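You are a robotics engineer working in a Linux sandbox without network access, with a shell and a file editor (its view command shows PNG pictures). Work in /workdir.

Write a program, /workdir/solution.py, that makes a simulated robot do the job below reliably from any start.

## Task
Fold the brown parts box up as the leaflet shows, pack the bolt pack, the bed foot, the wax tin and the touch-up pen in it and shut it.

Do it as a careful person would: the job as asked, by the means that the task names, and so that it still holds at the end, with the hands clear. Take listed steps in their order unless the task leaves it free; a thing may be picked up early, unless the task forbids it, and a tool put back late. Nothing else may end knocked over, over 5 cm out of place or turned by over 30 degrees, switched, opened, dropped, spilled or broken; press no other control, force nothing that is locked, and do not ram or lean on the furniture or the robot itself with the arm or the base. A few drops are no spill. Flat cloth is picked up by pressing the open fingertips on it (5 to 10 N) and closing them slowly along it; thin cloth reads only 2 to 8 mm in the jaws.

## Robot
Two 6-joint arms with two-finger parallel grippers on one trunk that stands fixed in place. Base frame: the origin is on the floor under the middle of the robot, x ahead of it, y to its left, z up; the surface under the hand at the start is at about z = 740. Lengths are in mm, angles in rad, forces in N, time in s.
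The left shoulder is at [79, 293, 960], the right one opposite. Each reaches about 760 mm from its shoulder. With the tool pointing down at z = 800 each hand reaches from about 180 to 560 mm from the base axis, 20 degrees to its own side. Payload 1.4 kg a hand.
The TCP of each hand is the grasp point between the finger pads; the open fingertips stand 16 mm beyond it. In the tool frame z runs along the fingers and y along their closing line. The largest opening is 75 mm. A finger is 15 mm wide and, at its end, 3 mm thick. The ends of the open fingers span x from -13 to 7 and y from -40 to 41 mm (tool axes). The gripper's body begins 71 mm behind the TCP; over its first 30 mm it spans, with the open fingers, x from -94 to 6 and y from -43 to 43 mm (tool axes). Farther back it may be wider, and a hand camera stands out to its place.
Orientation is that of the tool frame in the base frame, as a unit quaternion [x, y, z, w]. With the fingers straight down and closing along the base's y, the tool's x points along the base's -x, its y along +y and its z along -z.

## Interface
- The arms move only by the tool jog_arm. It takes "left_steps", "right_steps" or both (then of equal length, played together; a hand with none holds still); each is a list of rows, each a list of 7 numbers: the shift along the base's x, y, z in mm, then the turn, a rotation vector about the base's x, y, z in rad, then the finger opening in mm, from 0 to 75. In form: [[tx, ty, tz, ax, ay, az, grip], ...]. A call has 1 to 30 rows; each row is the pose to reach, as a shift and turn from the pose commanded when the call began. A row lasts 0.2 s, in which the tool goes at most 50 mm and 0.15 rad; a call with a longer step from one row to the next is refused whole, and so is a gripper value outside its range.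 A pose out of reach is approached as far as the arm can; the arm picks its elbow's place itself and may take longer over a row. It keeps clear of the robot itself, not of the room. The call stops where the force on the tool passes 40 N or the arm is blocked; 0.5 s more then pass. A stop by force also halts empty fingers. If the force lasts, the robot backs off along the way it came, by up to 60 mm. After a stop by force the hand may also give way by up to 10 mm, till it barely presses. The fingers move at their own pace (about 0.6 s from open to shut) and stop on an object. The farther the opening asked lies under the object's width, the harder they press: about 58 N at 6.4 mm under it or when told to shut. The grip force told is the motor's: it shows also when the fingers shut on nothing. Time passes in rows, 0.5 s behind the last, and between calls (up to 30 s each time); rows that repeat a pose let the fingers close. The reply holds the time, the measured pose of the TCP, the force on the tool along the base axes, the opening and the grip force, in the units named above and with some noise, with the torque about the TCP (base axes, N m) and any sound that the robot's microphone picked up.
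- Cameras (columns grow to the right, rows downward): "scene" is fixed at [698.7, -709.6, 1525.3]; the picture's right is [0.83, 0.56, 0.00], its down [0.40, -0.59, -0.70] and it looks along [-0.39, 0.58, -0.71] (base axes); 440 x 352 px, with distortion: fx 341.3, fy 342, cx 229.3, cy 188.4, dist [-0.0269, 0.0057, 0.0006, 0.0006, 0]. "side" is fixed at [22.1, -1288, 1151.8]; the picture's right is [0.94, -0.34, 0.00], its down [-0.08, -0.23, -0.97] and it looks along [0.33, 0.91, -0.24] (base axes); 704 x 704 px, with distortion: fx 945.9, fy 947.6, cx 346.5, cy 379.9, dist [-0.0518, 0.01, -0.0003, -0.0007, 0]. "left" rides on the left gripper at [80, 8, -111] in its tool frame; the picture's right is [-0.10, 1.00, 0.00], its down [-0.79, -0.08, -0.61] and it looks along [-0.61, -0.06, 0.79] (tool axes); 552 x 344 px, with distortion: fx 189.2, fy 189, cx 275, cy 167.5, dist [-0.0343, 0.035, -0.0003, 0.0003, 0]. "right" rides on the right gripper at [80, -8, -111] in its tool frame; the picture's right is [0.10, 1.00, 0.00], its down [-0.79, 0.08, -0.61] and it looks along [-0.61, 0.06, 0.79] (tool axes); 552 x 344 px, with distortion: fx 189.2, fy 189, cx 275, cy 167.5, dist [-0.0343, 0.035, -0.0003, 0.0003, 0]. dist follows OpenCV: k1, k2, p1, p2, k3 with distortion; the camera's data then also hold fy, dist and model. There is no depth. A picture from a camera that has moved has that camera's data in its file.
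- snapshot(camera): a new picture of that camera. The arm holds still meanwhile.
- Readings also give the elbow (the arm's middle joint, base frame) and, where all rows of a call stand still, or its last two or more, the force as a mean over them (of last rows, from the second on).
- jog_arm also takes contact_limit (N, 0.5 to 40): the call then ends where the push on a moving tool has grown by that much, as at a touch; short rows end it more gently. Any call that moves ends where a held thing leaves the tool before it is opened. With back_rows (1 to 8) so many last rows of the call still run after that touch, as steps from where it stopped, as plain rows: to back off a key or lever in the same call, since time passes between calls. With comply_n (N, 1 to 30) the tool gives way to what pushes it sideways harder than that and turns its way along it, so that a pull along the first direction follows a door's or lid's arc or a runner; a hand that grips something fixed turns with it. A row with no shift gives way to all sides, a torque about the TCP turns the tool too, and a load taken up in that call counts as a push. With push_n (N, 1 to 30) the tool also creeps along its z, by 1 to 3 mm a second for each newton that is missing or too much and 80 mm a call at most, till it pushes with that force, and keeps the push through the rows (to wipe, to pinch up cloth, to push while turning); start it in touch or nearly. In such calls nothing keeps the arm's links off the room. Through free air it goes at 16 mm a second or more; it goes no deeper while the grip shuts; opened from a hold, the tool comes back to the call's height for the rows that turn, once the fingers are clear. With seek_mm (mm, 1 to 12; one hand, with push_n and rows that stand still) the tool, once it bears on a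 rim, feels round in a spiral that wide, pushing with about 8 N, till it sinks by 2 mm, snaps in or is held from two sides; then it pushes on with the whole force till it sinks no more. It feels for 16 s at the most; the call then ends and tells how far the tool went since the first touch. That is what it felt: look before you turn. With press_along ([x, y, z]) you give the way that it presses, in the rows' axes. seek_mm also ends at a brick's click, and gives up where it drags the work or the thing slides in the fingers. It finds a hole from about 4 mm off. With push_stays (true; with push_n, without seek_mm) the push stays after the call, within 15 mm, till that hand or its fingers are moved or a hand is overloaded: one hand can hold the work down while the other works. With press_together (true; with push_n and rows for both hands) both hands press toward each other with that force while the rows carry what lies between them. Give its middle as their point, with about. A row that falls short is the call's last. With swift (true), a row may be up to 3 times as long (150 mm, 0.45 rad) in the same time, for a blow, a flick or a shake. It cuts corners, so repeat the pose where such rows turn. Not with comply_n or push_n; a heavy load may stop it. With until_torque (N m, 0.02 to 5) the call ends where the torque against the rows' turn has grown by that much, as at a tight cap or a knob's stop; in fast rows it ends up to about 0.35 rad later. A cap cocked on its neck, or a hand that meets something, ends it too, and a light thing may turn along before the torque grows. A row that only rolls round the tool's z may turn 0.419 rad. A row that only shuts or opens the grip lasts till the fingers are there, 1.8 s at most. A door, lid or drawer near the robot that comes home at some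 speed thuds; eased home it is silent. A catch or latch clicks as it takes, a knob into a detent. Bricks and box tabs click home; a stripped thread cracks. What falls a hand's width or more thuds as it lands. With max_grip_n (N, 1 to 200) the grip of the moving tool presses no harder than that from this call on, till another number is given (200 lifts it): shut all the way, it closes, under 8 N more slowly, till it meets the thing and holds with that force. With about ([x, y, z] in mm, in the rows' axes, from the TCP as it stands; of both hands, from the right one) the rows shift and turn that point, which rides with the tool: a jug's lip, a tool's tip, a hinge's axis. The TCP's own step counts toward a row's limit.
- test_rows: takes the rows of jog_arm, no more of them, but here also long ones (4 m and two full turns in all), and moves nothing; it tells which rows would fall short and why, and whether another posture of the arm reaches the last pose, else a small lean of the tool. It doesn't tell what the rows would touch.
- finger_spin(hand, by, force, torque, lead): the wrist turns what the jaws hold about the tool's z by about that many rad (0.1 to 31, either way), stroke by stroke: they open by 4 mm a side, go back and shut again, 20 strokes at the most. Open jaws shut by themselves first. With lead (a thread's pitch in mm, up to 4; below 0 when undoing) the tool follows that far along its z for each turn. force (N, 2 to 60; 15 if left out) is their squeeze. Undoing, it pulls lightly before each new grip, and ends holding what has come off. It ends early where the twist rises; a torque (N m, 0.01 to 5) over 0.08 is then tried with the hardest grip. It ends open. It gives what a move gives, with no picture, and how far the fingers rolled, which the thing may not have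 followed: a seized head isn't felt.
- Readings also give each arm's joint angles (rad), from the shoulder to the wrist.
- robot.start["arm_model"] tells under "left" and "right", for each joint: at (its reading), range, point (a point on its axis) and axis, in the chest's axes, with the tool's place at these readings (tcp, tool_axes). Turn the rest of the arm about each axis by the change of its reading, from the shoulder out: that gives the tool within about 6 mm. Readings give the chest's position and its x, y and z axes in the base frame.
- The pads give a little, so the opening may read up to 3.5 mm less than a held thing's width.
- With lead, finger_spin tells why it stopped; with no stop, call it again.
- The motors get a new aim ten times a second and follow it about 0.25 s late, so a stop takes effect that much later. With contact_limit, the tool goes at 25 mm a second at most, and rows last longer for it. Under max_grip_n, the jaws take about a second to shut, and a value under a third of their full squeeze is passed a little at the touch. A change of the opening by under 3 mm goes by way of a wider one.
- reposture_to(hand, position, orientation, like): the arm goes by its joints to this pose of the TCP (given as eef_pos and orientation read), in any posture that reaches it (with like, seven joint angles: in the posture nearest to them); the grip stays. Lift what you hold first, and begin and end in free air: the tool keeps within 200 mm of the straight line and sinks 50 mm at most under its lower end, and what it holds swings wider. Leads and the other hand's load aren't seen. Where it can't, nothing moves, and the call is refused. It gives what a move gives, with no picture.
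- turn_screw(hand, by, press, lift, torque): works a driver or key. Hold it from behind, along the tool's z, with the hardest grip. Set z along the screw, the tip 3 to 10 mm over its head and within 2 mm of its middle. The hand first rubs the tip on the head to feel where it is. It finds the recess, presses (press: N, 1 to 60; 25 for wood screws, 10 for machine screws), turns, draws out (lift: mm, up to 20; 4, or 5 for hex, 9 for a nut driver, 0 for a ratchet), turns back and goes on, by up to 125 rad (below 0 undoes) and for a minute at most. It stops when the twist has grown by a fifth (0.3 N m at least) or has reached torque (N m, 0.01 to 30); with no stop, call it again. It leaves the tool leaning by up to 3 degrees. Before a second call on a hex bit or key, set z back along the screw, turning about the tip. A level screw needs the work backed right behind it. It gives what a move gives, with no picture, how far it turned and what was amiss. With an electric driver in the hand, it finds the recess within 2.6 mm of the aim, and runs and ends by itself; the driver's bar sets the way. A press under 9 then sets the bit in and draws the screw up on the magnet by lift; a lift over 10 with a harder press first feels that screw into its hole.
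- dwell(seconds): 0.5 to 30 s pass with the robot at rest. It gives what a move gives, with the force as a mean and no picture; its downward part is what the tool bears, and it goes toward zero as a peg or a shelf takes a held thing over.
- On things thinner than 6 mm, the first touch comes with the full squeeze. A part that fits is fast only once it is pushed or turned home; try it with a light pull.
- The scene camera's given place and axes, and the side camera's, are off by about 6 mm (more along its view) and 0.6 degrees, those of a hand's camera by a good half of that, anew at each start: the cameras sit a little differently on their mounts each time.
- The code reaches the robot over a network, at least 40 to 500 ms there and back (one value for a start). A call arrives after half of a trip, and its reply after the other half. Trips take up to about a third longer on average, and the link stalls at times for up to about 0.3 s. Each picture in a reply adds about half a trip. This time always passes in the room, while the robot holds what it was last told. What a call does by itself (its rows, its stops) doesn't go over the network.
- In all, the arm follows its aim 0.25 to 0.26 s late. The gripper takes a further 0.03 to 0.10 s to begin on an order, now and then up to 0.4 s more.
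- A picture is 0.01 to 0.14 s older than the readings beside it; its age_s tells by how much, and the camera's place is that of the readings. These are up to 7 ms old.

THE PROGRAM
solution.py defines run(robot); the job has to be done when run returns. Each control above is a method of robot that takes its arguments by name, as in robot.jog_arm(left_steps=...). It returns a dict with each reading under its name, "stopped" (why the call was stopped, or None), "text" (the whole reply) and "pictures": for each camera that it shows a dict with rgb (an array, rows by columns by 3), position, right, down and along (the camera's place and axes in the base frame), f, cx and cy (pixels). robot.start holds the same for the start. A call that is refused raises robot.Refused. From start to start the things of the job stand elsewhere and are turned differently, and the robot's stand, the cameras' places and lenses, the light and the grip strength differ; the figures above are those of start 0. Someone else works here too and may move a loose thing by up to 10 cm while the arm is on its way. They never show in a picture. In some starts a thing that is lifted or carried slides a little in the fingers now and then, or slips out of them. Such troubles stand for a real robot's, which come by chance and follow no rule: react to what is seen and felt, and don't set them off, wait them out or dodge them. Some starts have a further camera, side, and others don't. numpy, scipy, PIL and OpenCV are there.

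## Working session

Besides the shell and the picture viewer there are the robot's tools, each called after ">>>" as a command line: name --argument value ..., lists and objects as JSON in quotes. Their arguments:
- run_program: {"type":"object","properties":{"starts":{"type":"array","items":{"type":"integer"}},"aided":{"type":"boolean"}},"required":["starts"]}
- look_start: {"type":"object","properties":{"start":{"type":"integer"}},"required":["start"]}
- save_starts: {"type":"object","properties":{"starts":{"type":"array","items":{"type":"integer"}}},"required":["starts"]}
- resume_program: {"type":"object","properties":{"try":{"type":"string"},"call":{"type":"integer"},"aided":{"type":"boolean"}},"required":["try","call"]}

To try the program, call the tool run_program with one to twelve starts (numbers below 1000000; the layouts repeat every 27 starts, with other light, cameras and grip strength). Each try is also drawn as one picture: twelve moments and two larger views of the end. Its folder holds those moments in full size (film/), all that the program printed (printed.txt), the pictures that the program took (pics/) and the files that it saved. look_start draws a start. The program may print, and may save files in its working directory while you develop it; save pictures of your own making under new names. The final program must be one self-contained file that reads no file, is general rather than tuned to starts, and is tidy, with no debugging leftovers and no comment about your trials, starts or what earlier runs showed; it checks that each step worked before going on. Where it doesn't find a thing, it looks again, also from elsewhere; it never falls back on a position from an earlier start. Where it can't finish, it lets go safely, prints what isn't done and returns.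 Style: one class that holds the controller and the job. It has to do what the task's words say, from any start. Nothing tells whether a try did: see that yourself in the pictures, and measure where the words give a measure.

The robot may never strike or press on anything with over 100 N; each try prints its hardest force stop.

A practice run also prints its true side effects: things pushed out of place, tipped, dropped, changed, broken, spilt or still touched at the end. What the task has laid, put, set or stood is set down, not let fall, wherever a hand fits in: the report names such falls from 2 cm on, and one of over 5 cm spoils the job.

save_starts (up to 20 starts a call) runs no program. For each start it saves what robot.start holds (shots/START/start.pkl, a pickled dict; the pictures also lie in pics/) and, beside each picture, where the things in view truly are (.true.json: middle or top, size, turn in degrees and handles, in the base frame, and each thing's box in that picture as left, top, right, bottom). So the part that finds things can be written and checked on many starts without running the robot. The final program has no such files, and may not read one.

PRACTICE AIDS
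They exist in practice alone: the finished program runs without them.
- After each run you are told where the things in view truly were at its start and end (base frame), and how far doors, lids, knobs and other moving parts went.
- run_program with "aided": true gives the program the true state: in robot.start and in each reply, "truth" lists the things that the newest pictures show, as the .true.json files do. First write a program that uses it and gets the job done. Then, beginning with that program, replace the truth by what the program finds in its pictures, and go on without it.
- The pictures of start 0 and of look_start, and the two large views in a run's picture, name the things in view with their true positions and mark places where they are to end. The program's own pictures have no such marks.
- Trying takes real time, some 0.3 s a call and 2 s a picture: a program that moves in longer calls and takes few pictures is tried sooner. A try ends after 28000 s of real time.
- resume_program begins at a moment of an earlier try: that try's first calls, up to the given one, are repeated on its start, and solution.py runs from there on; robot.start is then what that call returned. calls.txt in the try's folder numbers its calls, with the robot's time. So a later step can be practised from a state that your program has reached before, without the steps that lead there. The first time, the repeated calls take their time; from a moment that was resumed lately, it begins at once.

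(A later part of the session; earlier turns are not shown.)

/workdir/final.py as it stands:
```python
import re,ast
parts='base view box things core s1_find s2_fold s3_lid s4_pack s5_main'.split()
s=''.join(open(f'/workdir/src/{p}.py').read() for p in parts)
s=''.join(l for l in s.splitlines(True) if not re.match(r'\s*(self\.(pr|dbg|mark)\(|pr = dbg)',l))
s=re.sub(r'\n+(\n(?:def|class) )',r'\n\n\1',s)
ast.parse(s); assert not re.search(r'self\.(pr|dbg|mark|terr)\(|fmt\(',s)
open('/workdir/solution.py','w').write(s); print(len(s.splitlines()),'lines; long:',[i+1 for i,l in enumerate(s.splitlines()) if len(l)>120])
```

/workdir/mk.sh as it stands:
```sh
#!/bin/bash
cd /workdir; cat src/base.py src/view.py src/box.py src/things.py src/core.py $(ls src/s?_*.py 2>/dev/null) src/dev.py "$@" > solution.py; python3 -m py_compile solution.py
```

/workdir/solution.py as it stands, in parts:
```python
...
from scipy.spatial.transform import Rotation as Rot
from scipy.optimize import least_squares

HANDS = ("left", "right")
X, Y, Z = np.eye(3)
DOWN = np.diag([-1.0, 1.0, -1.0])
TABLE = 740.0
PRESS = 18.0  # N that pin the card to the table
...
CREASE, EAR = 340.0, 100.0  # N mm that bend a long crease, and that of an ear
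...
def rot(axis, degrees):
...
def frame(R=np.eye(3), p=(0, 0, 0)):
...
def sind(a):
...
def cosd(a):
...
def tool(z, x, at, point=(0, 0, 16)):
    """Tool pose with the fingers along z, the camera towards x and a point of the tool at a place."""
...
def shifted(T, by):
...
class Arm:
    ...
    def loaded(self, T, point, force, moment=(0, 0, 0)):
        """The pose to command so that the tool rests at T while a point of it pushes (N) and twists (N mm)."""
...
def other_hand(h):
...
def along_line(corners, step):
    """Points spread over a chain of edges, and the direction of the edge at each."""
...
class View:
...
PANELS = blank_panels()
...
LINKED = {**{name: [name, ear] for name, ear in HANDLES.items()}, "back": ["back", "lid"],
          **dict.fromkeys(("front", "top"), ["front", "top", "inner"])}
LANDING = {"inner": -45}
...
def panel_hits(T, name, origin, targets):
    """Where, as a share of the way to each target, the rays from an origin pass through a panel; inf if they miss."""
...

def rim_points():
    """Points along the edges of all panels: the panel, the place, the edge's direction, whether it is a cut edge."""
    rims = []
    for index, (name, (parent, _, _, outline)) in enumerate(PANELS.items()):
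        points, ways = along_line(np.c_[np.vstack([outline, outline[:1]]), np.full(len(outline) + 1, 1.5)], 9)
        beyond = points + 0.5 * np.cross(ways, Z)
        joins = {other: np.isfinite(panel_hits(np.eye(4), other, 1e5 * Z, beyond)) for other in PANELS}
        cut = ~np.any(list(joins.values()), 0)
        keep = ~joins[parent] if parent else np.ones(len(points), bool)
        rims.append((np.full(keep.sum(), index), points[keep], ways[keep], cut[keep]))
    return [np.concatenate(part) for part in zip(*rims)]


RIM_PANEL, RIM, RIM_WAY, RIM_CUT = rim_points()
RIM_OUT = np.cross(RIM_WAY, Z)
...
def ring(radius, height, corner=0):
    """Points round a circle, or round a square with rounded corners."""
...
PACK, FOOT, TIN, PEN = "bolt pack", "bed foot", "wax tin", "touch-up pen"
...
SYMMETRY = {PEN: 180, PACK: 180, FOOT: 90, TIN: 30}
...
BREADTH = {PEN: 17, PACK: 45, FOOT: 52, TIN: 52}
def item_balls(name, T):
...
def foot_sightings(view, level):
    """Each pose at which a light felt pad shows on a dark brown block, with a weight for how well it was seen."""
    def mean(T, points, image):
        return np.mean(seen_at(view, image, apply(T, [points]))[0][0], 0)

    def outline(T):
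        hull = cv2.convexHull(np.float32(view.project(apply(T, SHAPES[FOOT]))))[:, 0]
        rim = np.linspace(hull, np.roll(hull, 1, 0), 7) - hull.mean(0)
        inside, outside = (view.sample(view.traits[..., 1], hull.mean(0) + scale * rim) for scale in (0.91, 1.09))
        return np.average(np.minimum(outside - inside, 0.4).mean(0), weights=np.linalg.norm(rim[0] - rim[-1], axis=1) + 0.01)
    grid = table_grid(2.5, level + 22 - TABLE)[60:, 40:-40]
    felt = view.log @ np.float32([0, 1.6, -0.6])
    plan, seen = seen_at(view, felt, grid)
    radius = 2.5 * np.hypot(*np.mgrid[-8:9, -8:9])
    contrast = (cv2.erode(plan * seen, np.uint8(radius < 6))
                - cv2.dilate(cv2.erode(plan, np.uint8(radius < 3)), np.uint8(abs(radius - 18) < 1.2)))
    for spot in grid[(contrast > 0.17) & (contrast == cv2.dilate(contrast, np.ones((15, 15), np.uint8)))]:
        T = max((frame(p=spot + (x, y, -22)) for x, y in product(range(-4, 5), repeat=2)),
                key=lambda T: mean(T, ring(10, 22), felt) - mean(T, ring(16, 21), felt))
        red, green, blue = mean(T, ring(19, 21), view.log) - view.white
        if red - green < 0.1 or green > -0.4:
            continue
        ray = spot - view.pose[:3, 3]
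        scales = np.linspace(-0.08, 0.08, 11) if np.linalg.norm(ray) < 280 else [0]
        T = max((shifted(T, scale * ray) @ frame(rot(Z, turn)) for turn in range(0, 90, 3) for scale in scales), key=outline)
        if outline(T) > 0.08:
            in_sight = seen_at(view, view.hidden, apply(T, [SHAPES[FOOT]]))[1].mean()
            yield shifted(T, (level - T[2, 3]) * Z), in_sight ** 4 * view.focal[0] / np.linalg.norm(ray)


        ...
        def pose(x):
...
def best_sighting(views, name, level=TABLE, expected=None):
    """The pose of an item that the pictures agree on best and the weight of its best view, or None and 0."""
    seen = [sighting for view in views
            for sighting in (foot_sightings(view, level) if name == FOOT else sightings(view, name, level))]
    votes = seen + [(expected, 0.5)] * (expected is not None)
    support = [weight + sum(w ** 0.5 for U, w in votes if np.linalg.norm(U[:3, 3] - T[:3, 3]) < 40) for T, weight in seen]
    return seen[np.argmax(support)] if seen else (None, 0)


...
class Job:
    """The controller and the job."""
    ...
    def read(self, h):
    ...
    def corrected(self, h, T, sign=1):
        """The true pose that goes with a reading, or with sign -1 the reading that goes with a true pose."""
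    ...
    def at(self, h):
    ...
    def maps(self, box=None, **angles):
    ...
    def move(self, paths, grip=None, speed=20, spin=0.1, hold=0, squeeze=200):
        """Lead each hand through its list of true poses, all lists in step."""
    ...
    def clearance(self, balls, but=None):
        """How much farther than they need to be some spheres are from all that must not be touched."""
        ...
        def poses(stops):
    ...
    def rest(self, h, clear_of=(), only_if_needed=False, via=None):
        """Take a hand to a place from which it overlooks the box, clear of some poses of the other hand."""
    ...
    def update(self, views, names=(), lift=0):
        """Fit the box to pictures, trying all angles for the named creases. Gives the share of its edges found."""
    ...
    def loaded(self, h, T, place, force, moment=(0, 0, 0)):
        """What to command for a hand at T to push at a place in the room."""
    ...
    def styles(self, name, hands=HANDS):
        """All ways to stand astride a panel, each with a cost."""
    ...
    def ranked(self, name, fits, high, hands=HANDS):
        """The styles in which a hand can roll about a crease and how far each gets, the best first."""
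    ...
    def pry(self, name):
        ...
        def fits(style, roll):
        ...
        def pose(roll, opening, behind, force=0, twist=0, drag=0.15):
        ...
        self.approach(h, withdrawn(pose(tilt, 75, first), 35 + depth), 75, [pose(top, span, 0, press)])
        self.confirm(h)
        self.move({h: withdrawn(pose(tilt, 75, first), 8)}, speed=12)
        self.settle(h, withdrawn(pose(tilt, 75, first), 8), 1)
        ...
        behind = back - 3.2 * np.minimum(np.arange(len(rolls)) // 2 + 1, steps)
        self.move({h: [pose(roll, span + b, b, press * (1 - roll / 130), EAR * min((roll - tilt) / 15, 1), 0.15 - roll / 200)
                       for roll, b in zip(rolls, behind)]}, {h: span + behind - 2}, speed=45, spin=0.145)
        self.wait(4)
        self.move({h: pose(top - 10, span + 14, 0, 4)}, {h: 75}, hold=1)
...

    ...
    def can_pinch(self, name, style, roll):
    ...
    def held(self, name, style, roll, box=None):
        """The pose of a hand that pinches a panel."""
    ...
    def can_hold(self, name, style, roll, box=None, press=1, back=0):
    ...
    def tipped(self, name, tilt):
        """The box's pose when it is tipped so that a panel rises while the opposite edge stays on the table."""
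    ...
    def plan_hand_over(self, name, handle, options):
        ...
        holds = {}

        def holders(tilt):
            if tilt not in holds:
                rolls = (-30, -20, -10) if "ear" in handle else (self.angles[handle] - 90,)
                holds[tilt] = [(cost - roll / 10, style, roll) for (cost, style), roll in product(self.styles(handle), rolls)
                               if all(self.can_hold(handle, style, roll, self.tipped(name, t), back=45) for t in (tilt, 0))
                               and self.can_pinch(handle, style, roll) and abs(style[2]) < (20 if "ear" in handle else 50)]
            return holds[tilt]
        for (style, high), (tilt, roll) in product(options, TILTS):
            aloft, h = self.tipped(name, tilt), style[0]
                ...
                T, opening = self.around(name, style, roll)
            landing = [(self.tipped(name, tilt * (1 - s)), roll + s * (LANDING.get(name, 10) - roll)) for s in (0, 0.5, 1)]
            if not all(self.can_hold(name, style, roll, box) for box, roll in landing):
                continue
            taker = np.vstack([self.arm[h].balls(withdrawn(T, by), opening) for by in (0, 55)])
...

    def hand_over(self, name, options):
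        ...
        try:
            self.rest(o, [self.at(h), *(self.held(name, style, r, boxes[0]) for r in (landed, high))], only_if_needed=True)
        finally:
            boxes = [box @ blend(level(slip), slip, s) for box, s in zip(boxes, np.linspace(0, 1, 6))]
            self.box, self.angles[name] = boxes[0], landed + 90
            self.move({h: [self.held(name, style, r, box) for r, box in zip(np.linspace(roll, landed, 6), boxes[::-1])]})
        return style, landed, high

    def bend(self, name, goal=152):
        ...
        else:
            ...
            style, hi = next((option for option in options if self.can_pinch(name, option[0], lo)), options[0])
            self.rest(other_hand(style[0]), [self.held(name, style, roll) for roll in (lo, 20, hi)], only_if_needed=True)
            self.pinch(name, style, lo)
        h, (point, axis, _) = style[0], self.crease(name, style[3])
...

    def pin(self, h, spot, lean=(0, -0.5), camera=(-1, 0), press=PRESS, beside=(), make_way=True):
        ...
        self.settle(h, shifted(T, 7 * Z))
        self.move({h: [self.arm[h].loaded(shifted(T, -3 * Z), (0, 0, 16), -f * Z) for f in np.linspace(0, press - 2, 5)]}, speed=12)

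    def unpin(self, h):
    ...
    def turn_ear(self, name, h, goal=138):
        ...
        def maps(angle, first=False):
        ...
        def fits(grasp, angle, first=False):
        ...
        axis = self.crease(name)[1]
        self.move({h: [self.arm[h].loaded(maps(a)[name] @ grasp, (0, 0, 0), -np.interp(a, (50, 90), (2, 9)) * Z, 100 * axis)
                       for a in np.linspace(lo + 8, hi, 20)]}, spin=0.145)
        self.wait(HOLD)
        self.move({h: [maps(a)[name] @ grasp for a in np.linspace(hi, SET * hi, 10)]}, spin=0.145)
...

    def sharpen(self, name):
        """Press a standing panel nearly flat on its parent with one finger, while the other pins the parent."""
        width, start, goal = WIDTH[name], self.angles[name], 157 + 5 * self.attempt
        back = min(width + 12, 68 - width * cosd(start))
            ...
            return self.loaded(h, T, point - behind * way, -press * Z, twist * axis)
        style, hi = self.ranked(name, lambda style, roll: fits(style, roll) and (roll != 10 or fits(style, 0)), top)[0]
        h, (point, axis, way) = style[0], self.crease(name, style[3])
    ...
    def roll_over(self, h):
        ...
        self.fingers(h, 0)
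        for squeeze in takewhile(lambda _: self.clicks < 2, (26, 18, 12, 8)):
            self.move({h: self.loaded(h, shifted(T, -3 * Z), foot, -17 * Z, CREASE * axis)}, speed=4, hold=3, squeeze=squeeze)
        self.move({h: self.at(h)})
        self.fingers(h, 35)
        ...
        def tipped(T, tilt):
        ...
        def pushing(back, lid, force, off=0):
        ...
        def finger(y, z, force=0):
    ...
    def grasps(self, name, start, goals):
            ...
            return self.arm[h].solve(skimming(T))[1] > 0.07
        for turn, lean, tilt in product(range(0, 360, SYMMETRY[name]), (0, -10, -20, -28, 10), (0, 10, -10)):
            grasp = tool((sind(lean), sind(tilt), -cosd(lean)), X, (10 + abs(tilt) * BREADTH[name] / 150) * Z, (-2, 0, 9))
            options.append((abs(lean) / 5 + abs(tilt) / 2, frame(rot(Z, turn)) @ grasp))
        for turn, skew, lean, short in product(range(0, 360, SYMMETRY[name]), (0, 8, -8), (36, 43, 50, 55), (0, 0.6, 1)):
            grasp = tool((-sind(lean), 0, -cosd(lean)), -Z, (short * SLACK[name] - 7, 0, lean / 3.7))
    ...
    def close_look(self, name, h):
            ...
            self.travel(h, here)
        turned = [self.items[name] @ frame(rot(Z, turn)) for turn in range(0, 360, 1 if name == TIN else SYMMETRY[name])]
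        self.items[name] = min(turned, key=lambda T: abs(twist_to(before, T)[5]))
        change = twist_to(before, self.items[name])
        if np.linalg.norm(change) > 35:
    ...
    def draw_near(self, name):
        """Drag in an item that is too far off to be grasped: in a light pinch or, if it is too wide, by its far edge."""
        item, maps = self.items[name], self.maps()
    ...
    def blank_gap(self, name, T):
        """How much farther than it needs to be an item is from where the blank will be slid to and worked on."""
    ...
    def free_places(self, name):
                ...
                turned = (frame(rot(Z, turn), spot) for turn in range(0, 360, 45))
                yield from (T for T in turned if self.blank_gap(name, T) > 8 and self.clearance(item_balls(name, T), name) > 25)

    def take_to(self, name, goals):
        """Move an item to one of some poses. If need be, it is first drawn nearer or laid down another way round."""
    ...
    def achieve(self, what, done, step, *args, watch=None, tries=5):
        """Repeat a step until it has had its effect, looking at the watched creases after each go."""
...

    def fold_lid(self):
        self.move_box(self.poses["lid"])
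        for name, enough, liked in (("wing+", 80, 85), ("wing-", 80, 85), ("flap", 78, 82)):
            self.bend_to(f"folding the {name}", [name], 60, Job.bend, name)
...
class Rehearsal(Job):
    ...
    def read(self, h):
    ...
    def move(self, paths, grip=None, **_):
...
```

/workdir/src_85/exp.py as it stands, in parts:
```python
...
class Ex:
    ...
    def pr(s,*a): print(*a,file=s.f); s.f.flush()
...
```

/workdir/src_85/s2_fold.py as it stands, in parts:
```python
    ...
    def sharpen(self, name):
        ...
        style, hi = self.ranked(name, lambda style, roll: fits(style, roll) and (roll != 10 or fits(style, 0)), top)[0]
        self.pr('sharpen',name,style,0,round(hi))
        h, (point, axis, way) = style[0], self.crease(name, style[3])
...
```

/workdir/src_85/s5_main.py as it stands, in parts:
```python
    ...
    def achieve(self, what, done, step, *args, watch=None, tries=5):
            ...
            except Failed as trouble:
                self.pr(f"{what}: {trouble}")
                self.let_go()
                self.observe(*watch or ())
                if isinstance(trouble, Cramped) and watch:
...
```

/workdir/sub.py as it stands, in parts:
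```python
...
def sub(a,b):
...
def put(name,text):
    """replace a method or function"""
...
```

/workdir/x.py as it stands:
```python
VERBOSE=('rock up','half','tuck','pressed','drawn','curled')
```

```bash
cd /workdir && cat sub.py && cat > /tmp/e.py <<'EOF'
from sub import *
sub('''self.angles[name], 157 + 5 * self.attempt''','''self.angles[name], 149 + 4 * self.attempt''')
sub('''        for name, enough, liked in (("wing+", 80, 85), ("wing-", 80, 85), ("flap", 78, 82)):''','''        for name, enough, liked in (("wing+", 80, 83), ("wing-", 80, 83), ("flap", 78, 82)):''')
sub('''    def fold_lid(self):
''','''    def fold_lid(self):
        """Fold the wings and the flap to just short of square, so that they will rub on the walls and hold the lid."""
''')
sub('''from scipy.optimize import least_squares

''','''from scipy.optimize import least_squares

cv2.setNumThreads(1)

''')
sub('''                self.pr(f"{what}: {trouble}")
''','''                self.pr(f"{what}: {trouble}")
                print(f"Trouble in {what}: {trouble}.")
''')
# long lines
sub('''        return np.average(np.minimum(outside - inside, 0.4).mean(0), weights=np.linalg.norm(rim[0] - rim[-1], axis=1) + 0.01)
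''','''        lengths = np.linalg.norm(rim[0] - rim[-1], axis=1)
        return np.average(np.minimum(outside - inside, 0.4).mean(0), weights=lengths + 0.01)
''')
sub('''        T = max((shifted(T, scale * ray) @ frame(rot(Z, turn)) for turn in range(0, 90, 3) for scale in scales), key=outline)
''','''        T = max((shifted(T, scale * ray) @ frame(rot(Z, turn)) for turn in range(0, 90, 3) for scale in scales),
                key=outline)
''')
sub('''    support = [weight + sum(w ** 0.5 for U, w in votes if np.linalg.norm(U[:3, 3] - T[:3, 3]) < 40) for T, weight in seen]
''','''    support = [weight + sum(w ** 0.5 for U, w in votes if np.linalg.norm(U[:3, 3] - T[:3, 3]) < 40)
               for T, weight in seen]
''')
sub('''        self.move({h: [pose(roll, span + b, b, press * (1 - roll / 130), EAR * min((roll - tilt) / 15, 1), 0.15 - roll / 200)
                       for roll, b in zip(rolls, behind)]}, {h: span + behind - 2}, speed=45, spin=0.145)
''','''        path = [pose(roll, span + b, b, press * (1 - roll / 130), EAR * min((roll - tilt) / 15, 1), 0.15 - roll / 200)
                for roll, b in zip(rolls, behind)]
        self.move({h: path}, {h: span + behind - 2}, speed=45, spin=0.145)
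''')
sub('''                holds[tilt] = [(cost - roll / 10, style, roll) for (cost, style), roll in product(self.styles(handle), rolls)
                               if all(self.can_hold(handle, style, roll, self.tipped(name, t), back=45) for t in (tilt, 0))
                               and self.can_pinch(handle, style, roll) and abs(style[2]) < (20 if "ear" in handle else 50)]
''','''                holds[tilt] = [
                    (cost - roll / 10, style, roll) for (cost, style), roll in product(self.styles(handle), rolls)
                    if all(self.can_hold(handle, style, roll, self.tipped(name, t), back=45) for t in (tilt, 0))
                    and self.can_pinch(handle, style, roll) and abs(style[2]) < (20 if "ear" in handle else 50)]
''')
sub('''            landing = [(self.tipped(name, tilt * (1 - s)), roll + s * (LANDING.get(name, 10) - roll)) for s in (0, 0.5, 1)]
''','''            landing = [(self.tipped(name, tilt * (1 - s)), roll + s * (LANDING.get(name, 10) - roll))
                       for s in (0, 0.5, 1)]
''')
sub('''            self.rest(o, [self.at(h), *(self.held(name, style, r, boxes[0]) for r in (landed, high))], only_if_needed=True)
''','''            sweep = [self.held(name, style, r, boxes[0]) for r in (landed, high)]
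            self.rest(o, [self.at(h), *sweep], only_if_needed=True)
''')
sub('''            self.move({h: [self.held(name, style, r, box) for r, box in zip(np.linspace(roll, landed, 6), boxes[::-1])]})
''','''            rolls = np.linspace(roll, landed, 6)
            self.move({h: [self.held(name, style, r, box) for r, box in zip(rolls, boxes[::-1])]})
''')
sub('''            self.rest(other_hand(style[0]), [self.held(name, style, roll) for roll in (lo, 20, hi)], only_if_needed=True)
''','''            sweep = [self.held(name, style, roll) for roll in (lo, 20, hi)]
            self.rest(other_hand(style[0]), sweep, only_if_needed=True)
''')
sub('''        self.move({h: [self.arm[h].loaded(shifted(T, -3 * Z), (0, 0, 16), -f * Z) for f in np.linspace(0, press - 2, 5)]}, speed=12)
''','''        self.move({h: [self.arm[h].loaded(shifted(T, -3 * Z), (0, 0, 16), -force * Z)
                       for force in np.linspace(0, press - 2, 5)]}, speed=12)
''')
sub('''        self.move({h: [self.arm[h].loaded(maps(a)[name] @ grasp, (0, 0, 0), -np.interp(a, (50, 90), (2, 9)) * Z, 100 * axis)
                       for a in np.linspace(lo + 8, hi, 20)]}, spin=0.145)
''','''        path = [self.arm[h].loaded(maps(a)[name] @ grasp, (0, 0, 0), -np.interp(a, (50, 90), (2, 9)) * Z, EAR * axis)
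                for a in np.linspace(lo + 8, hi, 20)]
        self.move({h: path}, spin=0.145)
''')
sub('''        for squeeze in takewhile(lambda _: self.clicks < 2, (26, 18, 12, 8)):
            self.move({h: self.loaded(h, shifted(T, -3 * Z), foot, -17 * Z, CREASE * axis)}, speed=4, hold=3, squeeze=squeeze)
''','''        pressing = self.loaded(h, shifted(T, -3 * Z), foot, -17 * Z, CREASE * axis)
        for squeeze in takewhile(lambda _: self.clicks < 2, (26, 18, 12, 8)):
            self.move({h: pressing}, speed=4, hold=3, squeeze=squeeze)
''')
sub('''        for turn, lean, tilt in product(range(0, 360, SYMMETRY[name]), (0, -10, -20, -28, 10), (0, 10, -10)):
            grasp = tool((sind(lean), sind(tilt), -cosd(lean)), X, (10 + abs(tilt) * BREADTH[name] / 150) * Z, (-2, 0, 9))
''','''        turns = range(0, 360, SYMMETRY[name])
        for turn, lean, tilt in product(turns, (0, -10, -20, -28, 10), (0, 10, -10)):
            height = 10 + abs(tilt) * BREADTH[name] / 150
            grasp = tool((sind(lean), sind(tilt), -cosd(lean)), X, height * Z, (-2, 0, 9))
''')
sub('''in product(range(0, 360, SYMMETRY[name]), (0, 8, -8), (36, 43, 50, 55), (0, 0.6, 1)):''','''in product(turns, (0, 8, -8), (36, 43, 50, 55), (0, 0.6, 1)):''')
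sub('''        turned = [self.items[name] @ frame(rot(Z, turn)) for turn in range(0, 360, 1 if name == TIN else SYMMETRY[name])]
''','''        turned = [self.items[name] @ frame(rot(Z, turn))
                  for turn in range(0, 360, 1 if name == TIN else SYMMETRY[name])]
''')
sub('''"""Drag in an item that is too far off to be grasped: in a light pinch or, if it is too wide, by its far edge."""''','''"""Drag in an item that is too far off to grasp: in a light pinch or, if it is too wide, by its far edge."""''')
sub('''                yield from (T for T in turned if self.blank_gap(name, T) > 8 and self.clearance(item_balls(name, T), name) > 25)
''','''                yield from (T for T in turned
                            if self.blank_gap(name, T) > 8 and self.clearance(item_balls(name, T), name) > 25)
''')
EOF
python3 -c "exec(open('/tmp/e.py').read())" && python3 final.py && awk 'length>120' solution.py
```

```text
import glob
def sub(a,b):
    hits=[f for f in glob.glob('/workdir/src/*.py') if 'exp.py' not in f and a in open(f).read()]
    assert len(hits)==1 and open(hits[0]).read().count(a)==1,(hits,a)
    s=open(hits[0]).read(); open(hits[0],'w').write(s.replace(a,b))
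def put(name,text):
    """replace a method or function"""
    import re
    pad='    ' if text.startswith('    ') or not text else ''
    hits=[f for f in glob.glob('/workdir/src/*.py') if not f.endswith(('exp.py','dev.py')) and f'\n{pad}def {name}(' in open(f).read()]
    assert len(hits)==1,(hits,name)
    s=open(hits[0]).read(); a=s.index(f'\n{pad}def {name}(')+1
    m=re.search(r'\n\n+(?=%s)'%(r'    [^ \n]|[^ \n]' if pad else r'[^ \n]'),s[a:]); b=a+m.start()+1 if m else len(s)
    open(hits[0],'w').write(s[:a]+text+s[b:] if text else s[:a-1]+s[b:])
2280 lines; long: [1524, 1891, 2209, 2270]
                poses[h] = self.arm[h].loaded(poses[h], (0, 0, 16), press * (0.38 * drag / (np.linalg.norm(drag) + 3) - Z))
        self.move({o: finger(-81, 61, push), h: [shifted(pushing(lid + lag), -8 * inward) for lid in (79, 83)]}, speed=3)
        self.achieve("locking the inner wall", lambda: self.clicks >= 2, Job.lock_front, h, watch=LINKED["top"], tries=7)
        self.aim.update({h: self.corrected(h, T, -1) for h, path in paths.items() for T in np.reshape(path, (-1, 4, 4))})
```

```bash
cd /workdir && cat > /tmp/e.py <<'EOF'
from sub import *
sub('''                poses[h] = self.arm[h].loaded(poses[h], (0, 0, 16), press * (0.38 * drag / (np.linalg.norm(drag) + 3) - Z))
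''','''                force = press * (0.38 * drag / (np.linalg.norm(drag) + 3) - Z)
                poses[h] = self.arm[h].loaded(poses[h], (0, 0, 16), force)
''')
sub('''        self.move({o: finger(-81, 61, push), h: [shifted(pushing(lid + lag), -8 * inward) for lid in (79, 83)]}, speed=3)
''','''        lowering = [shifted(pushing(lid + lag), -8 * inward) for lid in (79, 83)]
        self.move({o: finger(-81, 61, push), h: lowering}, speed=3)
''')
sub('''        self.achieve("locking the inner wall", lambda: self.clicks >= 2, Job.lock_front, h, watch=LINKED["top"], tries=7)
''','''        self.achieve("locking the inner wall", lambda: self.clicks >= 2, Job.lock_front, h,
                     watch=LINKED["top"], tries=7)
''')
sub('''        self.aim.update({h: self.corrected(h, T, -1) for h, path in paths.items() for T in np.reshape(path, (-1, 4, 4))})
''','''        self.aim.update({h: self.corrected(h, T, -1)
                         for h, path in paths.items() for T in np.reshape(path, (-1, 4, 4))})
''')
EOF
python3 -c "exec(open('/tmp/e.py').read())" && ./mk.sh x.py && (time python3 dry.py 0 3) 2>&1 | tail -12 | cut -c1-200; python3 final.py; python3 -m pyflakes solution.py 2>&1 | head
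```

```text
0  pen>360,440 pfe+:r-3/42 pfe+:r-3/42 bs+:l-50/62t45 pfe-:r-3/42 pfe-:r-3/42 bs-:l-55/58t25 fe+:-8/138 fe-:-3/138 be+:-8/150 be-:2/150 binner:r-55/-45t25 bw+:l-50/58t45 bw-:l-50/49t45 sw-:l0/36 bflap
3 pack>390,-460 foot>510,-460 pfe+:r-3/42 pfe+:r-3/42 bs+:l-50/62t45 pfe-:r-3/42 pfe-:r-3/42 bs-:l-55/58t25 fe+:-8/138 fe-:-3/138 be+:-8/150 be-:2/150 binner:r-55/-45t25 bw+:l-45/58t35 bw-:l-50/49t45 

real	0m47.697s
user	0m47.520s
sys	0m0.060s
2284 lines; long: []
python3.13: No module named pyflakes
```

```bash
cd /workdir && cat > lint.py <<'EOF'
import ast,symtable,builtins,re
s=open('/workdir/solution.py').read()
top=symtable.symtable(s,'s','exec'); G={x.get_name() for x in top.get_symbols() if x.is_assigned() or x.is_imported() or x.is_namespace()}
def walk(t):
    for x in t.get_symbols():
        if x.is_global() and x.is_referenced() and x.get_name() not in G and not hasattr(builtins,x.get_name()): print('undefined',x.get_name(),t.get_name())
    for c in t.get_children(): walk(c)
walk(top)
tree=ast.parse(s)
names=[n.id for n in ast.walk(tree) if isinstance(n,ast.Name) and isinstance(n.ctx,ast.Load)]+[n.attr for n in ast.walk(tree) if isinstance(n,ast.Attribute) and isinstance(n.ctx,ast.Load)]
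for g in G:
    if g not in names: print('unused global',g)
for f in ast.walk(tree):
    if isinstance(f,ast.FunctionDef):
        if f.name not in names and not f.name.startswith('__'): print('unused def',f.name)
        loads={n.id for n in ast.walk(f) if isinstance(n,ast.Name) and isinstance(n.ctx,ast.Load)}
        for n in {n.id for n in ast.walk(f) if isinstance(n,ast.Name) and isinstance(n.ctx,ast.Store)}|{a.arg for a in f.args.args}:
            if n not in loads and n not in('_','self'): print('unused local',f.name,n)
st={n.attr for n in ast.walk(tree) if isinstance(n,ast.Attribute) and isinstance(n.ctx,ast.Store)}|{f.name for f in ast.walk(tree) if isinstance(f,ast.FunctionDef)}
for n in ast.walk(tree):
    if isinstance(n,ast.Attribute) and isinstance(n.value,ast.Name) and n.value.id=='self' and n.attr not in st and not n.attr.isupper(): print('attr?',n.attr)
print([l.strip() for l in s.splitlines() if '#' in l])
EOF
python3 lint.py
```

```text
unused global _
unused global DOWN
unused global RIM_CUT
unused local rim_points name
unused local foot_sightings blue
unused local sharpen hi
attr? __dict__
['PRESS = 18.0  # N that pin the card to the table', 'SET = 0.59  # the share of a bend that a crease keeps', 'HOLD = 20.0  # s for which a crease is held bent so that it sets', 'CREASE, EAR = 340.0, 100.0  # N mm that bend a long crease, and that of an ear', '# Readings', '# Seeing', '# Moving', '# Finding things', 'total += np.sum(weight / np.maximum(1 - apart / 9, 0).sum(1))  # points in line with the eye count as one', '# Folding a panel with one hand', "# Fingers that slip down the walls in a light grip draw the inner wall's tabs into their slots.", '# The lid', '# The things to pack', '# The job']
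```

```bash
cd /workdir && grep -n "DOWN\|RIM_CUT" *.py src/dev.py | grep -v "^solution\|^x[0-9]\|^t[0-9]" | cut -c1-120; cat > /tmp/e.py <<'EOF'
from sub import *
sub('''DOWN = np.diag([-1.0, 1.0, -1.0])
''','')
put('rim_points','''def rim_points():
    """Points along the edges of all panels, each crease taken once: the panel, the place, the edge's direction."""
    rims = []
    for index, (parent, _, _, outline) in enumerate(PANELS.values()):
        points, ways = along_line(np.c_[np.vstack([outline, outline[:1]]), np.full(len(outline) + 1, 1.5)], 9)
        if parent:
            keep = np.isinf(panel_hits(np.eye(4), parent, 1e5 * Z, points + 0.5 * np.cross(ways, Z)))
            points, ways = points[keep], ways[keep]
        rims.append((np.full(len(points), index), points, ways))
    return [np.concatenate(part) for part in zip(*rims)]
''')
sub('RIM_PANEL, RIM, RIM_WAY, RIM_CUT = rim_points()','RIM_PANEL, RIM, RIM_WAY = rim_points()')
sub('        red, green, blue = mean(T, ring(19, 21)','        red, green, _ = mean(T, ring(19, 21)')
sub('''        style, hi = self.ranked(name, lambda style, roll: fits(style, roll) and''','''        style, _ = self.ranked(name, lambda style, roll: fits(style, roll) and''')
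sub("self.pr('sharpen',name,style,0,round(hi))","self.pr('sharpen',name,style,0,round(top))")
EOF
cp solution.py /tmp/old_sol.py; python3 -c "exec(open('/tmp/e.py').read())" && python3 final.py && python3 lint.py | head -4 && python3 -c "
import sys; sys.path.insert(0,'/tmp')
import old_sol as a, solution as b, numpy as np
print(np.array_equal(a.RIM,b.RIM),np.array_equal(a.RIM_WAY,b.RIM_WAY),np.array_equal(a.RIM_PANEL,b.RIM_PANEL))"; df -h /workdir | tail -1
```

```text
e1.py:7:            e.move({'right':[frame(rot(Z,az-90)@DOWN,p),frame(rot(Z,yaw)@DOWN,p)]},grip={'right':g},hold=3); e.s
e1.py:8:    e.move({'right':frame(DOWN,[300,-400,950])})
e1.py:14:            R=rot(Z,az)@rot(Y,-rng.uniform(10,35))@rot(X,rng.uniform(-25,25))@rot(Z,rng.uniform(-85,85))@DOWN
e1.py:16:        e.move({h:frame(DOWN,[300,sg*400,950])})
e2.py:3:    e.move({'left':frame(DOWN,[300,400,950])})
e4.py:3:    e.move({'left':frame(DOWN,[300,300,950])})
e8.py:3:    e.move({'right':frame(DOWN,[350,-500,950]),'left':frame(DOWN,[350,170,900])},grip={'left':0,'right':0})
e8.py:15:    e.move({'right':frame(DOWN,[350,-250,900]),'left':frame(DOWN,[350,250,900])})
e9.py:4:    e.move({'right':[e.read('right'),frame(p=[0,0,60])@e.read('right'),frame(DOWN,[400,-450,900])]},speed=15)
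2282 lines; long: []
unused global _
attr? __dict__
['PRESS = 18.0  # N that pin the card to the table', 'SET = 0.59  # the share of a bend that a crease keeps', 'HOLD = 20.0  # s for which a crease is held bent so that it sets', 'CREASE, EAR = 340.0, 100.0  # N mm that bend a long crease, and that of an ear', '# Readings', '# Seeing', '# Moving', '# Finding things', 'total += np.sum(weight / np.maximum(1 - apart / 9, 0).sum(1))  # points in line with the eye count as one', '# Folding a panel with one hand', "# Fingers that slip down the walls in a light grip draw the inner wall's tabs into their slots.", '# The lid', '# The things to pack', '# The job']
True True True
/dev/vda        252G  9.6G   72G  12% /
```

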